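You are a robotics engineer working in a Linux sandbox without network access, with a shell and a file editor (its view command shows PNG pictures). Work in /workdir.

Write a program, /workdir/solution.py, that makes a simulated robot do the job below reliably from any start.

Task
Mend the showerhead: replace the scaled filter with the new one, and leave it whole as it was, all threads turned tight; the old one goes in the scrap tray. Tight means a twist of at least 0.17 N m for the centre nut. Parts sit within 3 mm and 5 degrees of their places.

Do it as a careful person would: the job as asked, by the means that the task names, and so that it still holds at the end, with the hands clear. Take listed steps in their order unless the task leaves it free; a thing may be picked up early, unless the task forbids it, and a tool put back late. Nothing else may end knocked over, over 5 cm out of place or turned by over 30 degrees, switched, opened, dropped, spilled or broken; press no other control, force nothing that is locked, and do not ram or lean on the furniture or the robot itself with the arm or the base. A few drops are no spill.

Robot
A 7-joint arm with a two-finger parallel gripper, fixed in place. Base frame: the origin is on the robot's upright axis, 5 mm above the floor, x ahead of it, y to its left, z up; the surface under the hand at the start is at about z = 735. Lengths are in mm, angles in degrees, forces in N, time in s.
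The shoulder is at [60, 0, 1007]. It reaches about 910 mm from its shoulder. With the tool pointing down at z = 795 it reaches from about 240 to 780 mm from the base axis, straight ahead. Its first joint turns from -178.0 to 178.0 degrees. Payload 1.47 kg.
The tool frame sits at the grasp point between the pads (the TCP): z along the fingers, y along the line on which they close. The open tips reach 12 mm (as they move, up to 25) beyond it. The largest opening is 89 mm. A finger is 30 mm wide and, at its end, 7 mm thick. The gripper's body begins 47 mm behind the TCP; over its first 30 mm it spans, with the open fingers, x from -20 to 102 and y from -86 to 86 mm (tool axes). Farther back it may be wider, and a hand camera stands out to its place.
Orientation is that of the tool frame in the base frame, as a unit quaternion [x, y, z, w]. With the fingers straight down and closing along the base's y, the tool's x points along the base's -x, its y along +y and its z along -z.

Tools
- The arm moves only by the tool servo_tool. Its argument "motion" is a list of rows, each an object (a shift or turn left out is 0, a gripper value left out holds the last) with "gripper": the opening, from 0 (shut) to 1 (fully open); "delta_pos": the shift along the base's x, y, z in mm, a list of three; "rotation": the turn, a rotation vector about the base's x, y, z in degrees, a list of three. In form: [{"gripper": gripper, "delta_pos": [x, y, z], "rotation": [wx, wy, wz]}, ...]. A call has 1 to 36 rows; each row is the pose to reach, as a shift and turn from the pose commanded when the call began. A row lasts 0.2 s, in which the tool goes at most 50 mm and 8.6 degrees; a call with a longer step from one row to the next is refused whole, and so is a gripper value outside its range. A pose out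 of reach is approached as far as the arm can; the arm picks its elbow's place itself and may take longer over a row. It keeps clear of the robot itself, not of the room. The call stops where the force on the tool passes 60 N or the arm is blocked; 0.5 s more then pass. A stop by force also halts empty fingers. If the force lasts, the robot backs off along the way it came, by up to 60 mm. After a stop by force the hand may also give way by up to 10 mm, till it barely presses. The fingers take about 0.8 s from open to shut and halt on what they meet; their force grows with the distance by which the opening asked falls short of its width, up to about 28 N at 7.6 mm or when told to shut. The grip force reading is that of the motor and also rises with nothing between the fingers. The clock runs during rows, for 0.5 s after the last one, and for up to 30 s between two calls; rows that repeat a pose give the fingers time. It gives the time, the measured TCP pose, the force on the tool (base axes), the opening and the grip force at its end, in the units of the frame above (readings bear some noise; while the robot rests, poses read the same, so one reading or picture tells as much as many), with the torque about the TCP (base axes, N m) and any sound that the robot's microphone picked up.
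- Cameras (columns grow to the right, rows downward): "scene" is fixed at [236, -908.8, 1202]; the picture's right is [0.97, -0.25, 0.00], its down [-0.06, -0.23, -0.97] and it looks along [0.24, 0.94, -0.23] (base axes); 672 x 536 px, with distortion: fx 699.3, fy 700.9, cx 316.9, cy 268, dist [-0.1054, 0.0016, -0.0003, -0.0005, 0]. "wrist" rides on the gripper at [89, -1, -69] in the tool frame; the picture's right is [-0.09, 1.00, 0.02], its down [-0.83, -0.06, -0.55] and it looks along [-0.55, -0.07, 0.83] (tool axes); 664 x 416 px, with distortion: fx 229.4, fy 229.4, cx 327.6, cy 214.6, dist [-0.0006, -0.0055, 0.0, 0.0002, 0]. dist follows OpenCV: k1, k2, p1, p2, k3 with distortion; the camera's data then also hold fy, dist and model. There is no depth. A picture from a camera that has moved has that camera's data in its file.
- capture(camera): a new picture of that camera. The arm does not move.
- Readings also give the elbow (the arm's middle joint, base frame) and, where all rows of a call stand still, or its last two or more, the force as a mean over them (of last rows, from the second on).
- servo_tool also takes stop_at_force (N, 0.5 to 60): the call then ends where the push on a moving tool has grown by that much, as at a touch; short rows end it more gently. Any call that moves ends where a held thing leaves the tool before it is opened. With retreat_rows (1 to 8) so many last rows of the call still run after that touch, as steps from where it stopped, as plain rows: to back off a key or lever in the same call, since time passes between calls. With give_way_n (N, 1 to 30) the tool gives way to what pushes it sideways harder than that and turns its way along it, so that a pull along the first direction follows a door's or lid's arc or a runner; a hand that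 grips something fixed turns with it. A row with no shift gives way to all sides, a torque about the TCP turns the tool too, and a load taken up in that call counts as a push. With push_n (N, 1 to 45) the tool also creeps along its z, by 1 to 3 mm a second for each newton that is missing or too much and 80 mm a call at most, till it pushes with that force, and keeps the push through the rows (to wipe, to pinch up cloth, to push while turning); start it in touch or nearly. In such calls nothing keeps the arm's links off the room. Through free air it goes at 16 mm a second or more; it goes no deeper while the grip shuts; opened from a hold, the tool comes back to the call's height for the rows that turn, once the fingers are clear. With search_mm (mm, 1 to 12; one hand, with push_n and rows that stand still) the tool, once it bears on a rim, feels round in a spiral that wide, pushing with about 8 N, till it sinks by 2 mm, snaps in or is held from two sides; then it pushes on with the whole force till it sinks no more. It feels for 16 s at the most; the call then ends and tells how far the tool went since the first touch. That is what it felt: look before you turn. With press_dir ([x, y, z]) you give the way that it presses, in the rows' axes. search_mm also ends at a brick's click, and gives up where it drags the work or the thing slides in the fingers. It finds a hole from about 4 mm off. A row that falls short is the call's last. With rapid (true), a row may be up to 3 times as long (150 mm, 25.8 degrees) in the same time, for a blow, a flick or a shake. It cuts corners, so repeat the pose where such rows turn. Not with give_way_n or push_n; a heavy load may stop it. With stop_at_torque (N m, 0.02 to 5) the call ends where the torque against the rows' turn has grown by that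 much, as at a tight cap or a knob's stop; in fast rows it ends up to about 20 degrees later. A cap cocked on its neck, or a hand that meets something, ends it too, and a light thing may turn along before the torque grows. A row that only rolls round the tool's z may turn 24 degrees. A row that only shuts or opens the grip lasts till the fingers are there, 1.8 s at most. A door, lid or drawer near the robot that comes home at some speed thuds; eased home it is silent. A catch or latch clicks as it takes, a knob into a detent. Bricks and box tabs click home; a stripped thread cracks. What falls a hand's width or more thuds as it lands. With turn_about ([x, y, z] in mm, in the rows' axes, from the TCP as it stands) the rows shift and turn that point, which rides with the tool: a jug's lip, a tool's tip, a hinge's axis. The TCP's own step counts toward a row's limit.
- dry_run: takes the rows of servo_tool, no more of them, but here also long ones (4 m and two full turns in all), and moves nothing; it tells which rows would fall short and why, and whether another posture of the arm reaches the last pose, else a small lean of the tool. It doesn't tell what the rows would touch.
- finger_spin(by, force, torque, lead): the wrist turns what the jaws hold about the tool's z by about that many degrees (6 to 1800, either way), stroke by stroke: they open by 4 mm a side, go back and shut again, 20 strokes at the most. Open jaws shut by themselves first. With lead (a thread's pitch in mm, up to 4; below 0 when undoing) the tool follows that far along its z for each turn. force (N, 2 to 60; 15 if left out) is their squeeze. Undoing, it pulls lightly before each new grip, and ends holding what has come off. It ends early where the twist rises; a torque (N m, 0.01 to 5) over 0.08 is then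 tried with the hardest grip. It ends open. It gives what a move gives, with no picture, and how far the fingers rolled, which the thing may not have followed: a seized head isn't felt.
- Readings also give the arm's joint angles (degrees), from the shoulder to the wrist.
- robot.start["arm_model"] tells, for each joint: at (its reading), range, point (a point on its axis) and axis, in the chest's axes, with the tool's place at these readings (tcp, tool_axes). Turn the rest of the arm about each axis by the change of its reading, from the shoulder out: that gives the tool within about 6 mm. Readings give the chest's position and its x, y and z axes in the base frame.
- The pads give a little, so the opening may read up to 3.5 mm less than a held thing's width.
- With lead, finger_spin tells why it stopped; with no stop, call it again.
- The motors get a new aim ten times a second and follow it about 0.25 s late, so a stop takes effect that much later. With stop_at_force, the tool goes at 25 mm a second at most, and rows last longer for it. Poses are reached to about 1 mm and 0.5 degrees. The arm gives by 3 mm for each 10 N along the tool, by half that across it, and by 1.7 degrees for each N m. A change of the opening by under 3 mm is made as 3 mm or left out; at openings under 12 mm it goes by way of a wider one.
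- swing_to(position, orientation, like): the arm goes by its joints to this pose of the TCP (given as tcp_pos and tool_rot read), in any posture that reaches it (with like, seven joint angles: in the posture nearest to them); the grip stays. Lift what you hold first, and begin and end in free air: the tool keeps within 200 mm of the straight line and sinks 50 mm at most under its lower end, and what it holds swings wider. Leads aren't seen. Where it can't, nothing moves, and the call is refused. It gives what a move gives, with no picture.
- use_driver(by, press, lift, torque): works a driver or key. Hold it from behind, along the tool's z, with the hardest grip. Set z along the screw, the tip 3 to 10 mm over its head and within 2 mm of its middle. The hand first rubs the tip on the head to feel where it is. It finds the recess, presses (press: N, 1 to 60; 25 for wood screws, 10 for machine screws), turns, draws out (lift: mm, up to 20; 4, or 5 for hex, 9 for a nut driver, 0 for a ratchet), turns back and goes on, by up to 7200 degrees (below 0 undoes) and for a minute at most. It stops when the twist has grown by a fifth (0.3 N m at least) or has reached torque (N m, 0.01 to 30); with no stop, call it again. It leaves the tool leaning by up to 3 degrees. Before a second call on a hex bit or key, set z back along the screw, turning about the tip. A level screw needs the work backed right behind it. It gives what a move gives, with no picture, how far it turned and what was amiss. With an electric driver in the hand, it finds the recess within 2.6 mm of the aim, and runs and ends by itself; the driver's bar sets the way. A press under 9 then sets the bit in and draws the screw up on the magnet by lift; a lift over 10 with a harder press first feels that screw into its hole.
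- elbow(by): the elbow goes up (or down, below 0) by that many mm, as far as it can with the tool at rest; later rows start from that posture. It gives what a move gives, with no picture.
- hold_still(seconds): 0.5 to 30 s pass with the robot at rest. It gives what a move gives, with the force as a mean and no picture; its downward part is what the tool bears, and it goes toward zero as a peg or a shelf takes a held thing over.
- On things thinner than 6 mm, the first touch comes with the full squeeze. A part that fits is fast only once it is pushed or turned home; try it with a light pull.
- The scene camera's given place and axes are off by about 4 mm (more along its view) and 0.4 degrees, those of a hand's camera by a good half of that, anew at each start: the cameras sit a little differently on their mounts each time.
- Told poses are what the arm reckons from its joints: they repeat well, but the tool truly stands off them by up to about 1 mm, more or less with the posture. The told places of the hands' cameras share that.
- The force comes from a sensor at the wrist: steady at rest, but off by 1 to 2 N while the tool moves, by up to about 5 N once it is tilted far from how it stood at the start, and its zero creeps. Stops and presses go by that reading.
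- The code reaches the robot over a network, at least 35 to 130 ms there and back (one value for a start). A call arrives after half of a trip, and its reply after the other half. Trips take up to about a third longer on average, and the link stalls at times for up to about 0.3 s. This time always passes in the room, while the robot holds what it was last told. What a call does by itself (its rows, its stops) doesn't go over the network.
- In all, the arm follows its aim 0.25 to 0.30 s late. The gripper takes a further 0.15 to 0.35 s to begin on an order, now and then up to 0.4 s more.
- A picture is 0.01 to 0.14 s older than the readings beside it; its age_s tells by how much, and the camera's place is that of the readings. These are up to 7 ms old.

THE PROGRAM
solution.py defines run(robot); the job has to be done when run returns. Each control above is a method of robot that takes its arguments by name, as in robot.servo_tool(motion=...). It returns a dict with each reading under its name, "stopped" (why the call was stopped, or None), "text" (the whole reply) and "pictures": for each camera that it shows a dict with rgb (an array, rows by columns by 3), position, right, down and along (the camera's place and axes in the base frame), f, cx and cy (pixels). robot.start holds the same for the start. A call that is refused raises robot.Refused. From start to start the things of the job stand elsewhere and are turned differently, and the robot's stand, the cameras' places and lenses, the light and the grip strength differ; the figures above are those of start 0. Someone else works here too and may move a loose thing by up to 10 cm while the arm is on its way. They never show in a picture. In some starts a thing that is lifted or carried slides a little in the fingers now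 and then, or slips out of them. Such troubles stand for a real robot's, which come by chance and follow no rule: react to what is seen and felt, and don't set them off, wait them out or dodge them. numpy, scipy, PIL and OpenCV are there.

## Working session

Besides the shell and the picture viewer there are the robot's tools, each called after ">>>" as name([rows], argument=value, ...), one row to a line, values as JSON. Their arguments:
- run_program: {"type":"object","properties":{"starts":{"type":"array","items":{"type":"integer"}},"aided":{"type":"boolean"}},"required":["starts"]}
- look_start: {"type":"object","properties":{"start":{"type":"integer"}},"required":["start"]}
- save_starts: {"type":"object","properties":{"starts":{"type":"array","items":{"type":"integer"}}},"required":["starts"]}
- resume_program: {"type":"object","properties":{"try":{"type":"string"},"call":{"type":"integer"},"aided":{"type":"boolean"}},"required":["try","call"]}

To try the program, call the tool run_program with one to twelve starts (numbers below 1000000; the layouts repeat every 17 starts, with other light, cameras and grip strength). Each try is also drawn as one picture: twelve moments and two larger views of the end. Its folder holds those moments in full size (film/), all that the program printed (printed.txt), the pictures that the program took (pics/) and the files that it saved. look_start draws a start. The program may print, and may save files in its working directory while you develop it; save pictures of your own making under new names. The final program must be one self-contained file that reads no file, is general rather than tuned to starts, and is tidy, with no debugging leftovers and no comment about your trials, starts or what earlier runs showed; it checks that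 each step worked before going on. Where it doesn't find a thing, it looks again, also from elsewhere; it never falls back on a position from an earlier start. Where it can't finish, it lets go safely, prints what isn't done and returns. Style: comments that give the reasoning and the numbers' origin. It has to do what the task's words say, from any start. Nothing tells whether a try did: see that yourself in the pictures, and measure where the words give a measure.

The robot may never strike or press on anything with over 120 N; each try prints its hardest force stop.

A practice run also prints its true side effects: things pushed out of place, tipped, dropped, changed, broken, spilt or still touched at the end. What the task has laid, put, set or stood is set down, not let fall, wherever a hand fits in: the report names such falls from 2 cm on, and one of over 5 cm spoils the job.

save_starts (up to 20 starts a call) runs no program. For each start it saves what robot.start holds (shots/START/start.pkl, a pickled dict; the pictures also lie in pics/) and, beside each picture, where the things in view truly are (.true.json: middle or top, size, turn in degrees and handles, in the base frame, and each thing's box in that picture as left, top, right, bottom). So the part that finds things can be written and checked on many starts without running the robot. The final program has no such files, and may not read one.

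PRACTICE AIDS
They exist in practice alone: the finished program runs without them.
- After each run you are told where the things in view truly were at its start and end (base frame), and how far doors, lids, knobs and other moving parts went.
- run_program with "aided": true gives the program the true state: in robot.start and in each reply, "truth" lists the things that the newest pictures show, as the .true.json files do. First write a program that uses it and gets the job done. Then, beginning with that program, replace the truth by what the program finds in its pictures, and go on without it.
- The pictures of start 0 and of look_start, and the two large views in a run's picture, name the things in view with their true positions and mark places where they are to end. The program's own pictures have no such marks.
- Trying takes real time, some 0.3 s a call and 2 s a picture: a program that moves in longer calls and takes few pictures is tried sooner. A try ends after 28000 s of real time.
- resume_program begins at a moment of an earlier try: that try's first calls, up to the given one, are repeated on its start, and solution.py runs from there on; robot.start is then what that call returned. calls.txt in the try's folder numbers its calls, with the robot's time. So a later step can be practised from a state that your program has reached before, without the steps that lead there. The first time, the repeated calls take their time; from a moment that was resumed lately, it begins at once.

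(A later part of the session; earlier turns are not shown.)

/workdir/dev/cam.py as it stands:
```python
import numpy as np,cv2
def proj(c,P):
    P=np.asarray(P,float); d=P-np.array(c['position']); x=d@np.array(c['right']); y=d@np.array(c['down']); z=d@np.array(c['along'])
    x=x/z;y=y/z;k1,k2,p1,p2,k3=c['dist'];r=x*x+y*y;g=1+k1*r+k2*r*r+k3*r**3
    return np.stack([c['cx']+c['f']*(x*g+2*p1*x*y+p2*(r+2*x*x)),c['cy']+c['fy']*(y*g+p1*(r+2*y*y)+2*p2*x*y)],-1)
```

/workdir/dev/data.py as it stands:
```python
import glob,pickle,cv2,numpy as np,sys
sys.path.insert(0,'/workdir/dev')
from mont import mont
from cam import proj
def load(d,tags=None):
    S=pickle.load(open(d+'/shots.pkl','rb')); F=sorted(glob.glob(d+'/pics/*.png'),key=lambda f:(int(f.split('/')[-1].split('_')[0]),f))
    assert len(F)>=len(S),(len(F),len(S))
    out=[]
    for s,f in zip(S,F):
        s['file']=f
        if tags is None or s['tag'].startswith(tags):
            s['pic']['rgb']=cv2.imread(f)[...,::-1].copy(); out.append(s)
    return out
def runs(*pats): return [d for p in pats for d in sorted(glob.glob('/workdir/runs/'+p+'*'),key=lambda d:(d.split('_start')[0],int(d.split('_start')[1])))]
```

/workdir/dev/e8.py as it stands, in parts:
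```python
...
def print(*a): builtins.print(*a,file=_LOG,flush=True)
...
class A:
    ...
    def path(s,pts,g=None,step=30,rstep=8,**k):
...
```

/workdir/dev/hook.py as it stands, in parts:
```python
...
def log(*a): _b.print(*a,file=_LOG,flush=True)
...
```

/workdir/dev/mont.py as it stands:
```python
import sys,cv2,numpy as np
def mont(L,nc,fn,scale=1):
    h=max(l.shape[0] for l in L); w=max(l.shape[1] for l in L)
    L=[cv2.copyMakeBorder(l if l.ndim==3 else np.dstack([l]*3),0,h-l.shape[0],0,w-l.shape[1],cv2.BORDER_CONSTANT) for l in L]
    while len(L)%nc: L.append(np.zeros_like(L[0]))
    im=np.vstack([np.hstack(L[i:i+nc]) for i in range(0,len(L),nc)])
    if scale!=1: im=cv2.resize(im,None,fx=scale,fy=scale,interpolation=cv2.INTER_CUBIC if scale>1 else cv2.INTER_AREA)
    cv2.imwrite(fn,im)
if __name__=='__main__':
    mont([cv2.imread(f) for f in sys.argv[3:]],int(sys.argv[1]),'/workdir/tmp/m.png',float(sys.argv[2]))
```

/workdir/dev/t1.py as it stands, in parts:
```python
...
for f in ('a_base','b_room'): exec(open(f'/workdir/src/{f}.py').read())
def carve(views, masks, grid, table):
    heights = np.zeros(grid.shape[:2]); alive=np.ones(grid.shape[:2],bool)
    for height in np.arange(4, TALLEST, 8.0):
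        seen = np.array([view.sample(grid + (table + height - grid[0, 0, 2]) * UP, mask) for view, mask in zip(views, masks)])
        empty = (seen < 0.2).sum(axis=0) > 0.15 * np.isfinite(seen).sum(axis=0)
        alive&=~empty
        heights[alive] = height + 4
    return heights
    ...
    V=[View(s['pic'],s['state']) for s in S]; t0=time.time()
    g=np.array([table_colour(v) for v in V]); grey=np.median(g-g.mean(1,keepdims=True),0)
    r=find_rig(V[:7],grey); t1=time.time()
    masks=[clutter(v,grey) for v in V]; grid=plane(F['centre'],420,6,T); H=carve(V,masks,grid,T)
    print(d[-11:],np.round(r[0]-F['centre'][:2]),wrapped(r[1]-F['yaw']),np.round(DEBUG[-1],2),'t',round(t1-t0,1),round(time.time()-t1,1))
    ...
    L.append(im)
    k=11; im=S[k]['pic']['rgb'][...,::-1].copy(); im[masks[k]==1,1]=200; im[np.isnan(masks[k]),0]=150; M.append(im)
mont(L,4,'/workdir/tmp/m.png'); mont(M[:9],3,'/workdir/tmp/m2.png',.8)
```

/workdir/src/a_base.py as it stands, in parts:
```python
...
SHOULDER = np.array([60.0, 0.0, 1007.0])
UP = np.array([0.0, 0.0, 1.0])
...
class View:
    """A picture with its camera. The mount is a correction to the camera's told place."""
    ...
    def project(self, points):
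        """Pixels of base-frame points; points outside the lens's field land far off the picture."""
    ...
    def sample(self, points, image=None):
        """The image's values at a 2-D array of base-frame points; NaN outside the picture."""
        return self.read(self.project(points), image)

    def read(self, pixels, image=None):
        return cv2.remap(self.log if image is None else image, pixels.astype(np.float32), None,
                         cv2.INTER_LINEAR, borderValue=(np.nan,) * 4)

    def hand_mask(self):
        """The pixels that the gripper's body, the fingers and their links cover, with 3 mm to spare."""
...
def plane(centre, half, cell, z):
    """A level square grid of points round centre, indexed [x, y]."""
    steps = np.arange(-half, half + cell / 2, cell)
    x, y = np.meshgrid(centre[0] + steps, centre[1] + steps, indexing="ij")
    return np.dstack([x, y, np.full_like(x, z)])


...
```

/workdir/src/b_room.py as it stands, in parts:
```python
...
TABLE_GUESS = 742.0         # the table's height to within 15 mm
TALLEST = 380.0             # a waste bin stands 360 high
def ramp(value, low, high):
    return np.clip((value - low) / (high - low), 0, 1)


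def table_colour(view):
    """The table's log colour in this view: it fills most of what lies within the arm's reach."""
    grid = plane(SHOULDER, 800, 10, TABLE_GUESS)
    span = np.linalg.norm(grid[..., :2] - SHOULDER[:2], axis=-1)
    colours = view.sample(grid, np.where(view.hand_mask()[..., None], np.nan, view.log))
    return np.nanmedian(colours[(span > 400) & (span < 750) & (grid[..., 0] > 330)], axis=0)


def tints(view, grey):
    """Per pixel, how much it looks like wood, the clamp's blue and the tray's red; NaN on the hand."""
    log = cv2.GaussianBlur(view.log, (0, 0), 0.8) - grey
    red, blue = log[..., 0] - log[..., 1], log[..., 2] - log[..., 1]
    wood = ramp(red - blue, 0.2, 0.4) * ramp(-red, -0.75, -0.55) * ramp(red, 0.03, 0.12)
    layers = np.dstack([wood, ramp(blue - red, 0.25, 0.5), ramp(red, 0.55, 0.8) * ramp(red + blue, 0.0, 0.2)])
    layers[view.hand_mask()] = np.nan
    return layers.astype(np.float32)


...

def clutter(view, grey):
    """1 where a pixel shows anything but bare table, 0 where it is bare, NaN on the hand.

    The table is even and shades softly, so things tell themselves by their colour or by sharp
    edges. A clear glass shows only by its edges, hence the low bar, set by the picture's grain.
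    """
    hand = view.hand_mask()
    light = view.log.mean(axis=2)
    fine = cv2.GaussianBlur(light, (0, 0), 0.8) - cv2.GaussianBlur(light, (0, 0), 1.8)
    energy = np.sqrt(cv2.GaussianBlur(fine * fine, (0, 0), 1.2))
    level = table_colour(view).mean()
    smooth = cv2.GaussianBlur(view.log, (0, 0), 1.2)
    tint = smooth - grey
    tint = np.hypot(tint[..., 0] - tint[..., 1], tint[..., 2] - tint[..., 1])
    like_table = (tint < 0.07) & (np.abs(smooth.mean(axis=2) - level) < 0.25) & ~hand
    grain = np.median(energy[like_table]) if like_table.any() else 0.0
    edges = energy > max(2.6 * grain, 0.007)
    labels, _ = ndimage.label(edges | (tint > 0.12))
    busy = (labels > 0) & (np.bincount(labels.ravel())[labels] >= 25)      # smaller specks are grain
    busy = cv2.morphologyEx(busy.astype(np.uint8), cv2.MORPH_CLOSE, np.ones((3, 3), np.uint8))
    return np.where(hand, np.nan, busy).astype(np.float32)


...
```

View /workdir/tmp/m.png

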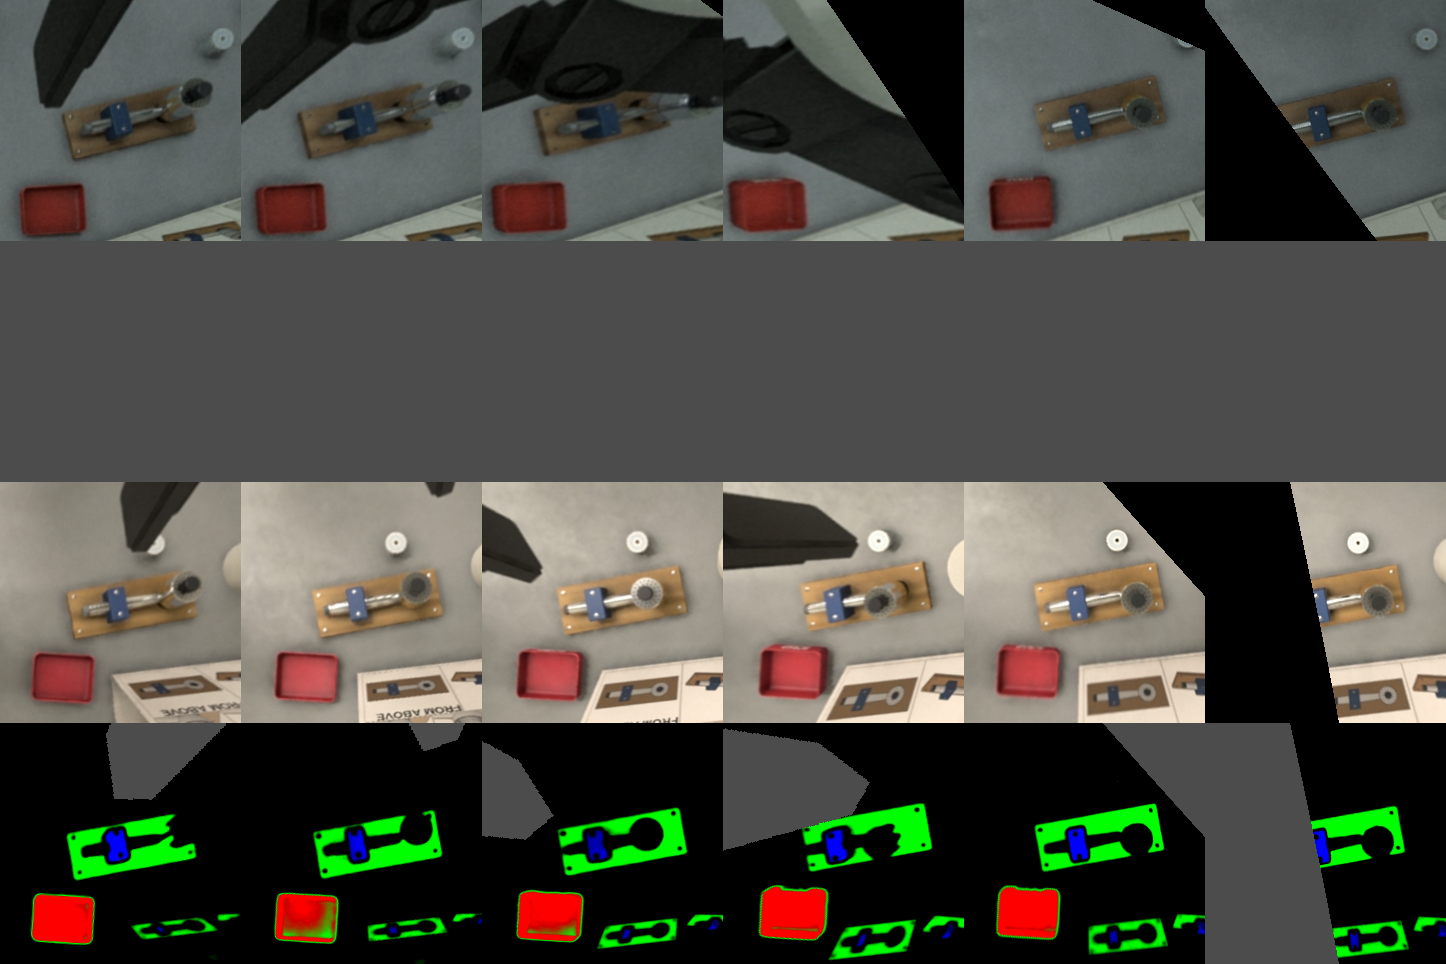

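```bash
cd /workdir && python3 - <<'EOF'
s=open('src/b_room.py').read()
a=s.index('def table_colour'); b=s.index('def tints')
s=s[:a]+'''def table_grey(views):
    """The log colour of the grey table, less its brightness: it fills most of what the arm reaches."""
    grid = plane(SHOULDER, 800, 10, TABLE_GUESS)
    span = np.linalg.norm(grid[..., :2] - SHOULDER[:2], axis=-1)
    zone = (span > 400) & (span < 750) & (grid[..., 0] > 330)
    colours = np.vstack([view.sample(grid, np.where(view.hand_mask()[..., None], np.nan, view.log))[zone]
                         for view in views])
    return np.nanmedian(colours - colours.mean(axis=1, keepdims=True), axis=0)


'''+s[b:]
s=s.replace("ramp(blue - red, 0.25, 0.5), ramp(red, 0.55, 0.8) * ramp(red + blue, 0.0, 0.2)","ramp(blue - red, 0.15, 0.35), ramp(red, 0.3, 0.5) * ramp(red + blue, 0.15, 0.35)")
s=s.replace("wood = ramp(red - blue, 0.2, 0.4) * ramp(-red, -0.75, -0.55) * ramp(red, 0.03, 0.12)","wood = ramp(red - blue, 0.2, 0.4) * ramp(red + blue, 0.35, 0.15) * ramp(red, 0.03, 0.12)")
s=s.replace('''    level = table_colour(view).mean()
    smooth = cv2.GaussianBlur(view.log, (0, 0), 1.2)
    tint = smooth - grey
''','''    tint = cv2.GaussianBlur(view.log, (0, 0), 1.2) - grey
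''').replace('''    like_table = (tint < 0.07) & (np.abs(smooth.mean(axis=2) - level) < 0.25) & ~hand
    grain = np.median(energy[like_table]) if like_table.any() else 0.0
''','''    grain = np.percentile(energy[~hand], 35)
''')
open('src/b_room.py','w').write(s)
s=open('dev/t1.py').read()
s=s.replace("g=np.array([table_colour(v) for v in V]); grey=np.median(g-g.mean(1,keepdims=True),0)","grey=table_grey(V[:7])")
open('dev/t1.py','w').write(s)
EOF
python3 -W ignore dev/t1.py 015
```

```text
/015_start0 [ 2. -2.] 2.0 0.24 t 1.6 0.7
/015_start2 [ 6. -2.] -1.0 0.44 t 1.6 0.7
/015_start4 [ 4. -7.] 0.0 0.4 t 1.6 0.7
/015_start6 [ 2. 13.] 4.0 0.4 t 1.5 0.7
/015_start8 [7. 0.] 0.0 0.27 t 1.5 0.7
/015_start9 [ 3. -6.] 2.0 0.37 t 1.5 0.7
015_start12 [1. 2.] 0.0 0.31 t 1.5 0.7
015_start15 [7. 1.] 1.0 0.44 t 1.5 0.7
015_start23 [ 7. 13.] 4.0 0.24 t 1.6 0.7
015_start26 [ 4. -6.] 2.0 0.32 t 1.5 0.7
015_start33 [-7.  8.] 1.0 0.41 t 1.6 0.7
015_start43 [ 4. -6.] 2.0 0.34 t 1.5 0.7
```

View /workdir/tmp/m.png

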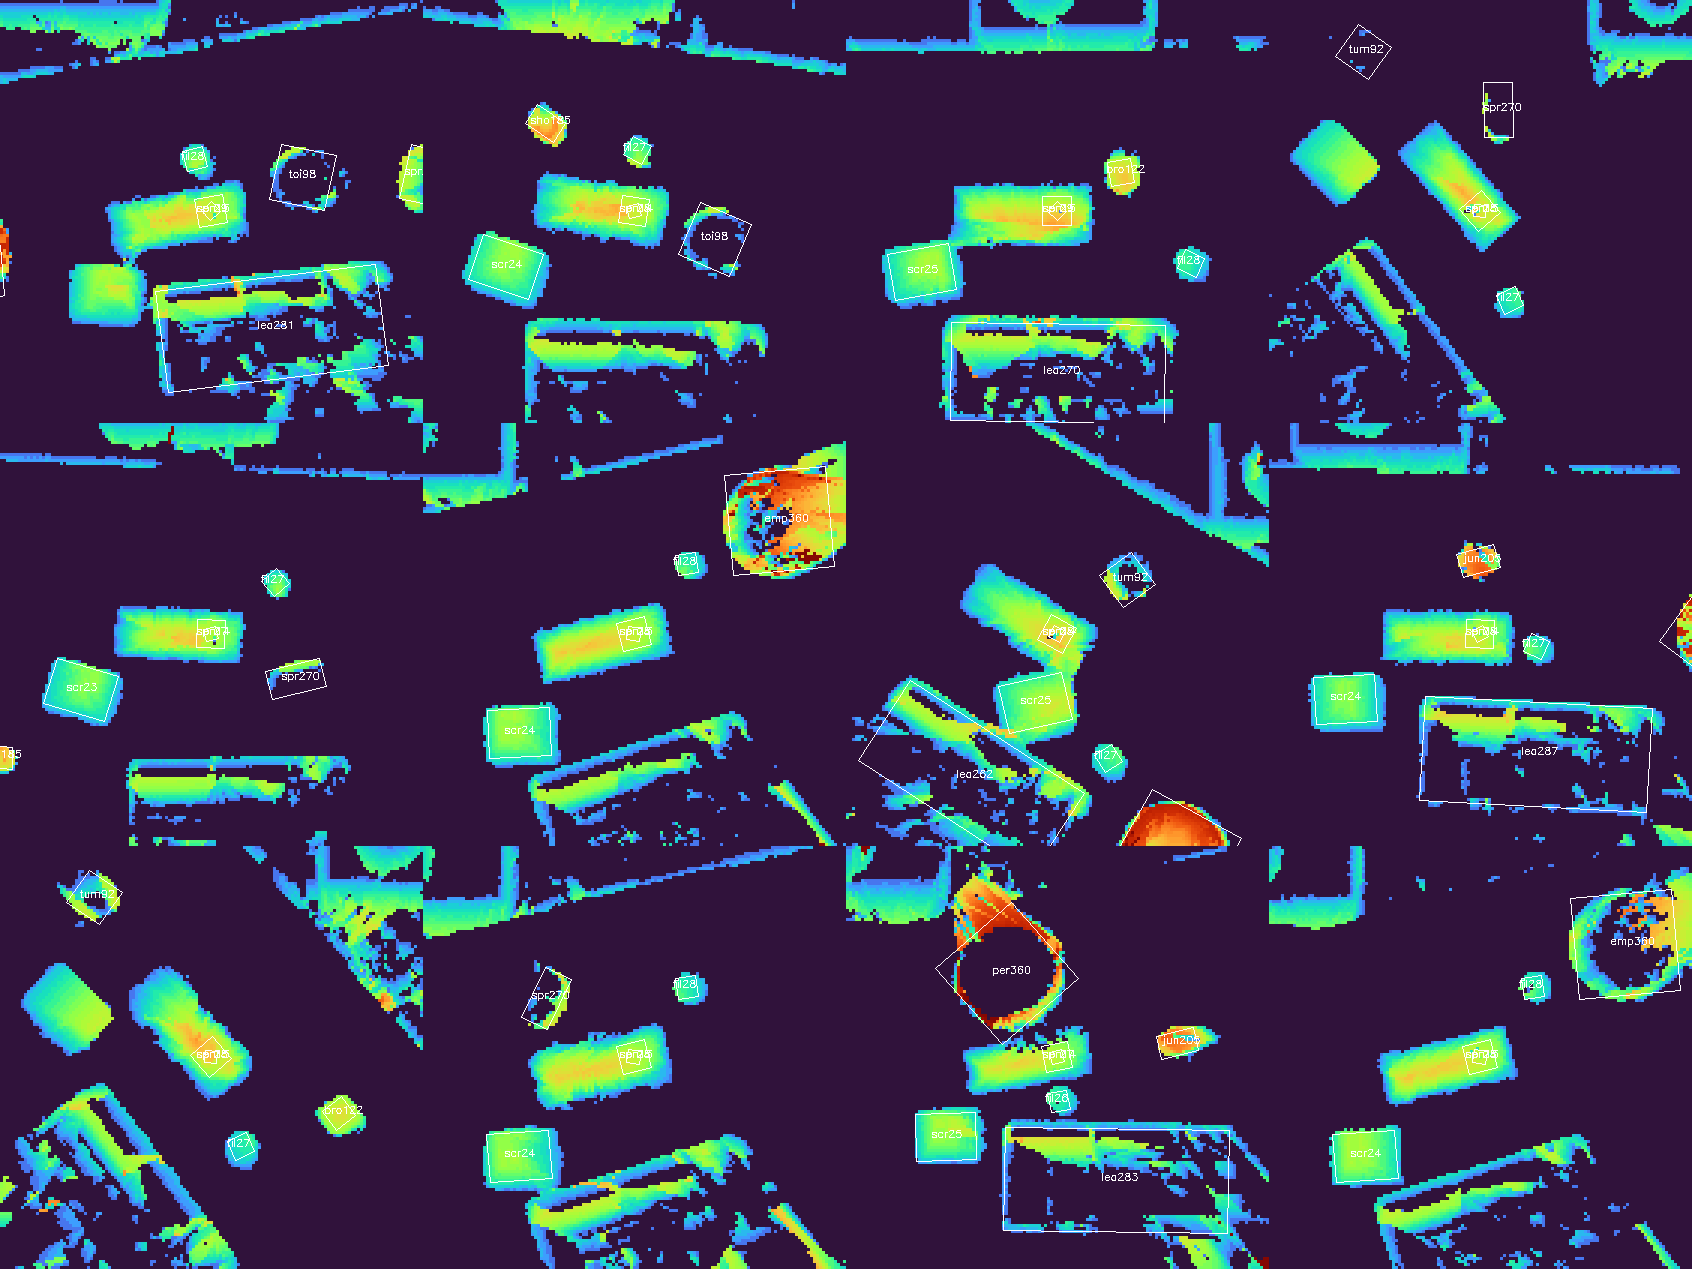

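```bash
cd /workdir && cat > dev/t12.py <<'EOF'
import sys,time; sys.path.insert(0,'/workdir/dev')
from data import *
DEBUG=[]
for f in ('a_base','b_room'): exec(open(f'/workdir/src/{f}.py').read())
L=[]
for d,n in (('015_start6','spray bottle'),('015_start8','spray bottle'),('015_start2','toilet roll')):
    S=[s for s in load('/workdir/runs/'+d,('survey',)) if s['cam']=='wrist'][:13]
    V=[View(s['pic'],s['state']) for s in S]; grey=table_grey(V[:7]); o=np.array(S[-1]['truth'][n]['centre'],float)
    P=[v.project(o) for v in V]; ok=[i for i,p in enumerate(P) if 40<p[0]<620 and 30<p[1]<380 and not V[i].hand_mask()[int(p[1]),int(p[0])]][:7]; A=[];B=[]
    for i in ok:
        im=np.uint8(255*(S[i]['pic']['rgb'][...,::-1]/255)**.7); m=clutter(V[i],grey); b=im.copy(); b[m==1,1]=220; b[np.isnan(m),0]=200
        A.append(cv2.getRectSubPix(im,(230,230),tuple(P[i]))); B.append(cv2.getRectSubPix(b,(230,230),tuple(P[i])))
    L+=(A+[A[0]*0]*7)[:7]+(B+[A[0]*0]*7)[:7]
mont(L,7,'/workdir/tmp/m.png')
EOF
python3 -W ignore dev/t12.py
```

```text
(no output)
```

View /workdir/tmp/m.png

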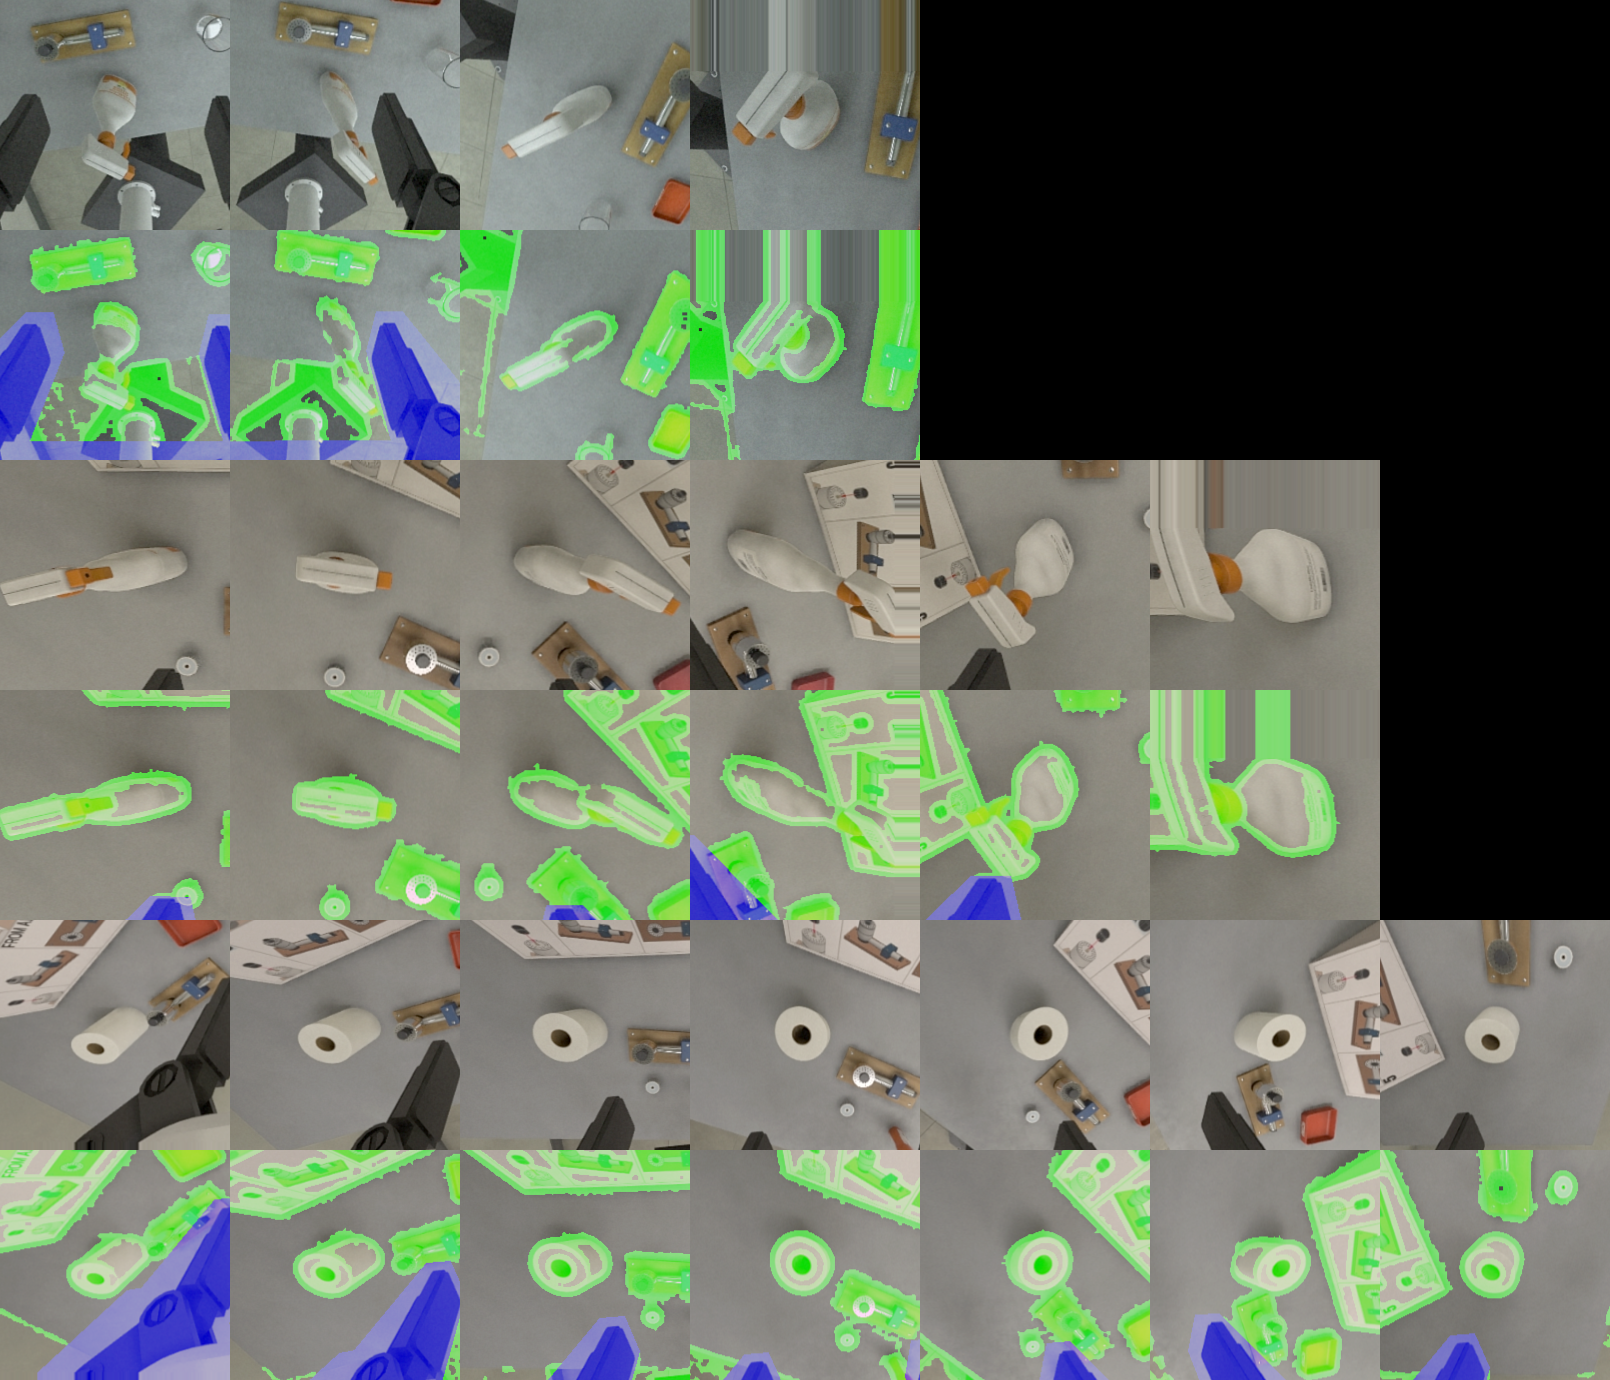

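```bash
cd /workdir && python3 - <<'EOF'
s=open('src/b_room.py').read()
a=s.index('def clutter'); 
s=s[:a]+'''def bare_table(view, grey):
    """1 where a pixel shows bare table, 0 where it shows anything else, NaN on the hand.

    The table is even and shades softly, so things tell themselves by their colour or by sharp
    edges. A clear glass shows only by its edges, hence the low bar, set by the picture's grain.
    """
    hand = view.hand_mask()
    light = view.log.mean(axis=2)
    fine = cv2.GaussianBlur(light, (0, 0), 0.8) - cv2.GaussianBlur(light, (0, 0), 1.8)
    energy = np.sqrt(cv2.GaussianBlur(fine * fine, (0, 0), 1.2))
    tint = cv2.GaussianBlur(view.log, (0, 0), 1.2) - grey
    tint = np.hypot(tint[..., 0] - tint[..., 1], tint[..., 2] - tint[..., 1])
    labels, _ = ndimage.label((energy > max(2.6 * np.percentile(energy[~hand], 35), 0.007)) | (tint > 0.12))
    even = ~hand & ((labels == 0) | (np.bincount(labels.ravel())[labels] < 25))        # such specks are grain
    # A white flank is even too, but fenced in: only wide areas count, and no gap under 12 pixels joins them.
    labels, _ = ndimage.label(ndimage.distance_transform_edt(even) > 6)
    wide = (labels > 0) & (np.bincount(labels.ravel())[labels] > 0.08 * view.picture["f"] ** 2)
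    return np.where(hand, np.nan, ndimage.binary_dilation(wide, iterations=12, mask=even)).astype(np.float32)


def carve(views, masks, grid):
    """The height of what stands on each cell of a grid on the table.

    A point is empty if bare table is seen through it. A fifth of the views must say so,
    since a single one may miss a pale flank.
    """
    heights, standing = np.zeros(grid.shape[:2]), np.ones(grid.shape[:2], bool)
    for height in np.arange(8.0, TALLEST, 8.0):
        seen = np.array([view.sample(grid + height * UP, mask) for view, mask in zip(views, masks)])
        standing &= (seen > 0.8).sum(axis=0) <= 0.2 * np.isfinite(seen).sum(axis=0)
        heights[standing] = height + 8
    return heights


'''
open('src/b_room.py','w').write(s)
s=open('dev/t1.py').read()
a=s.index('def carve'); b=s.index('L=[];M')
s=s[:a]+s[b:]
s=s.replace("clutter(","bare_table(").replace("carve(V,masks,grid,T)","carve(V,masks,grid)").replace("masks[k]==1","masks[k]==0").replace("    print(d","    0 and print(d")
open('dev/t1.py','w').write(s)
EOF
python3 -W ignore dev/t1.py 015
```

```text
(no output)
```

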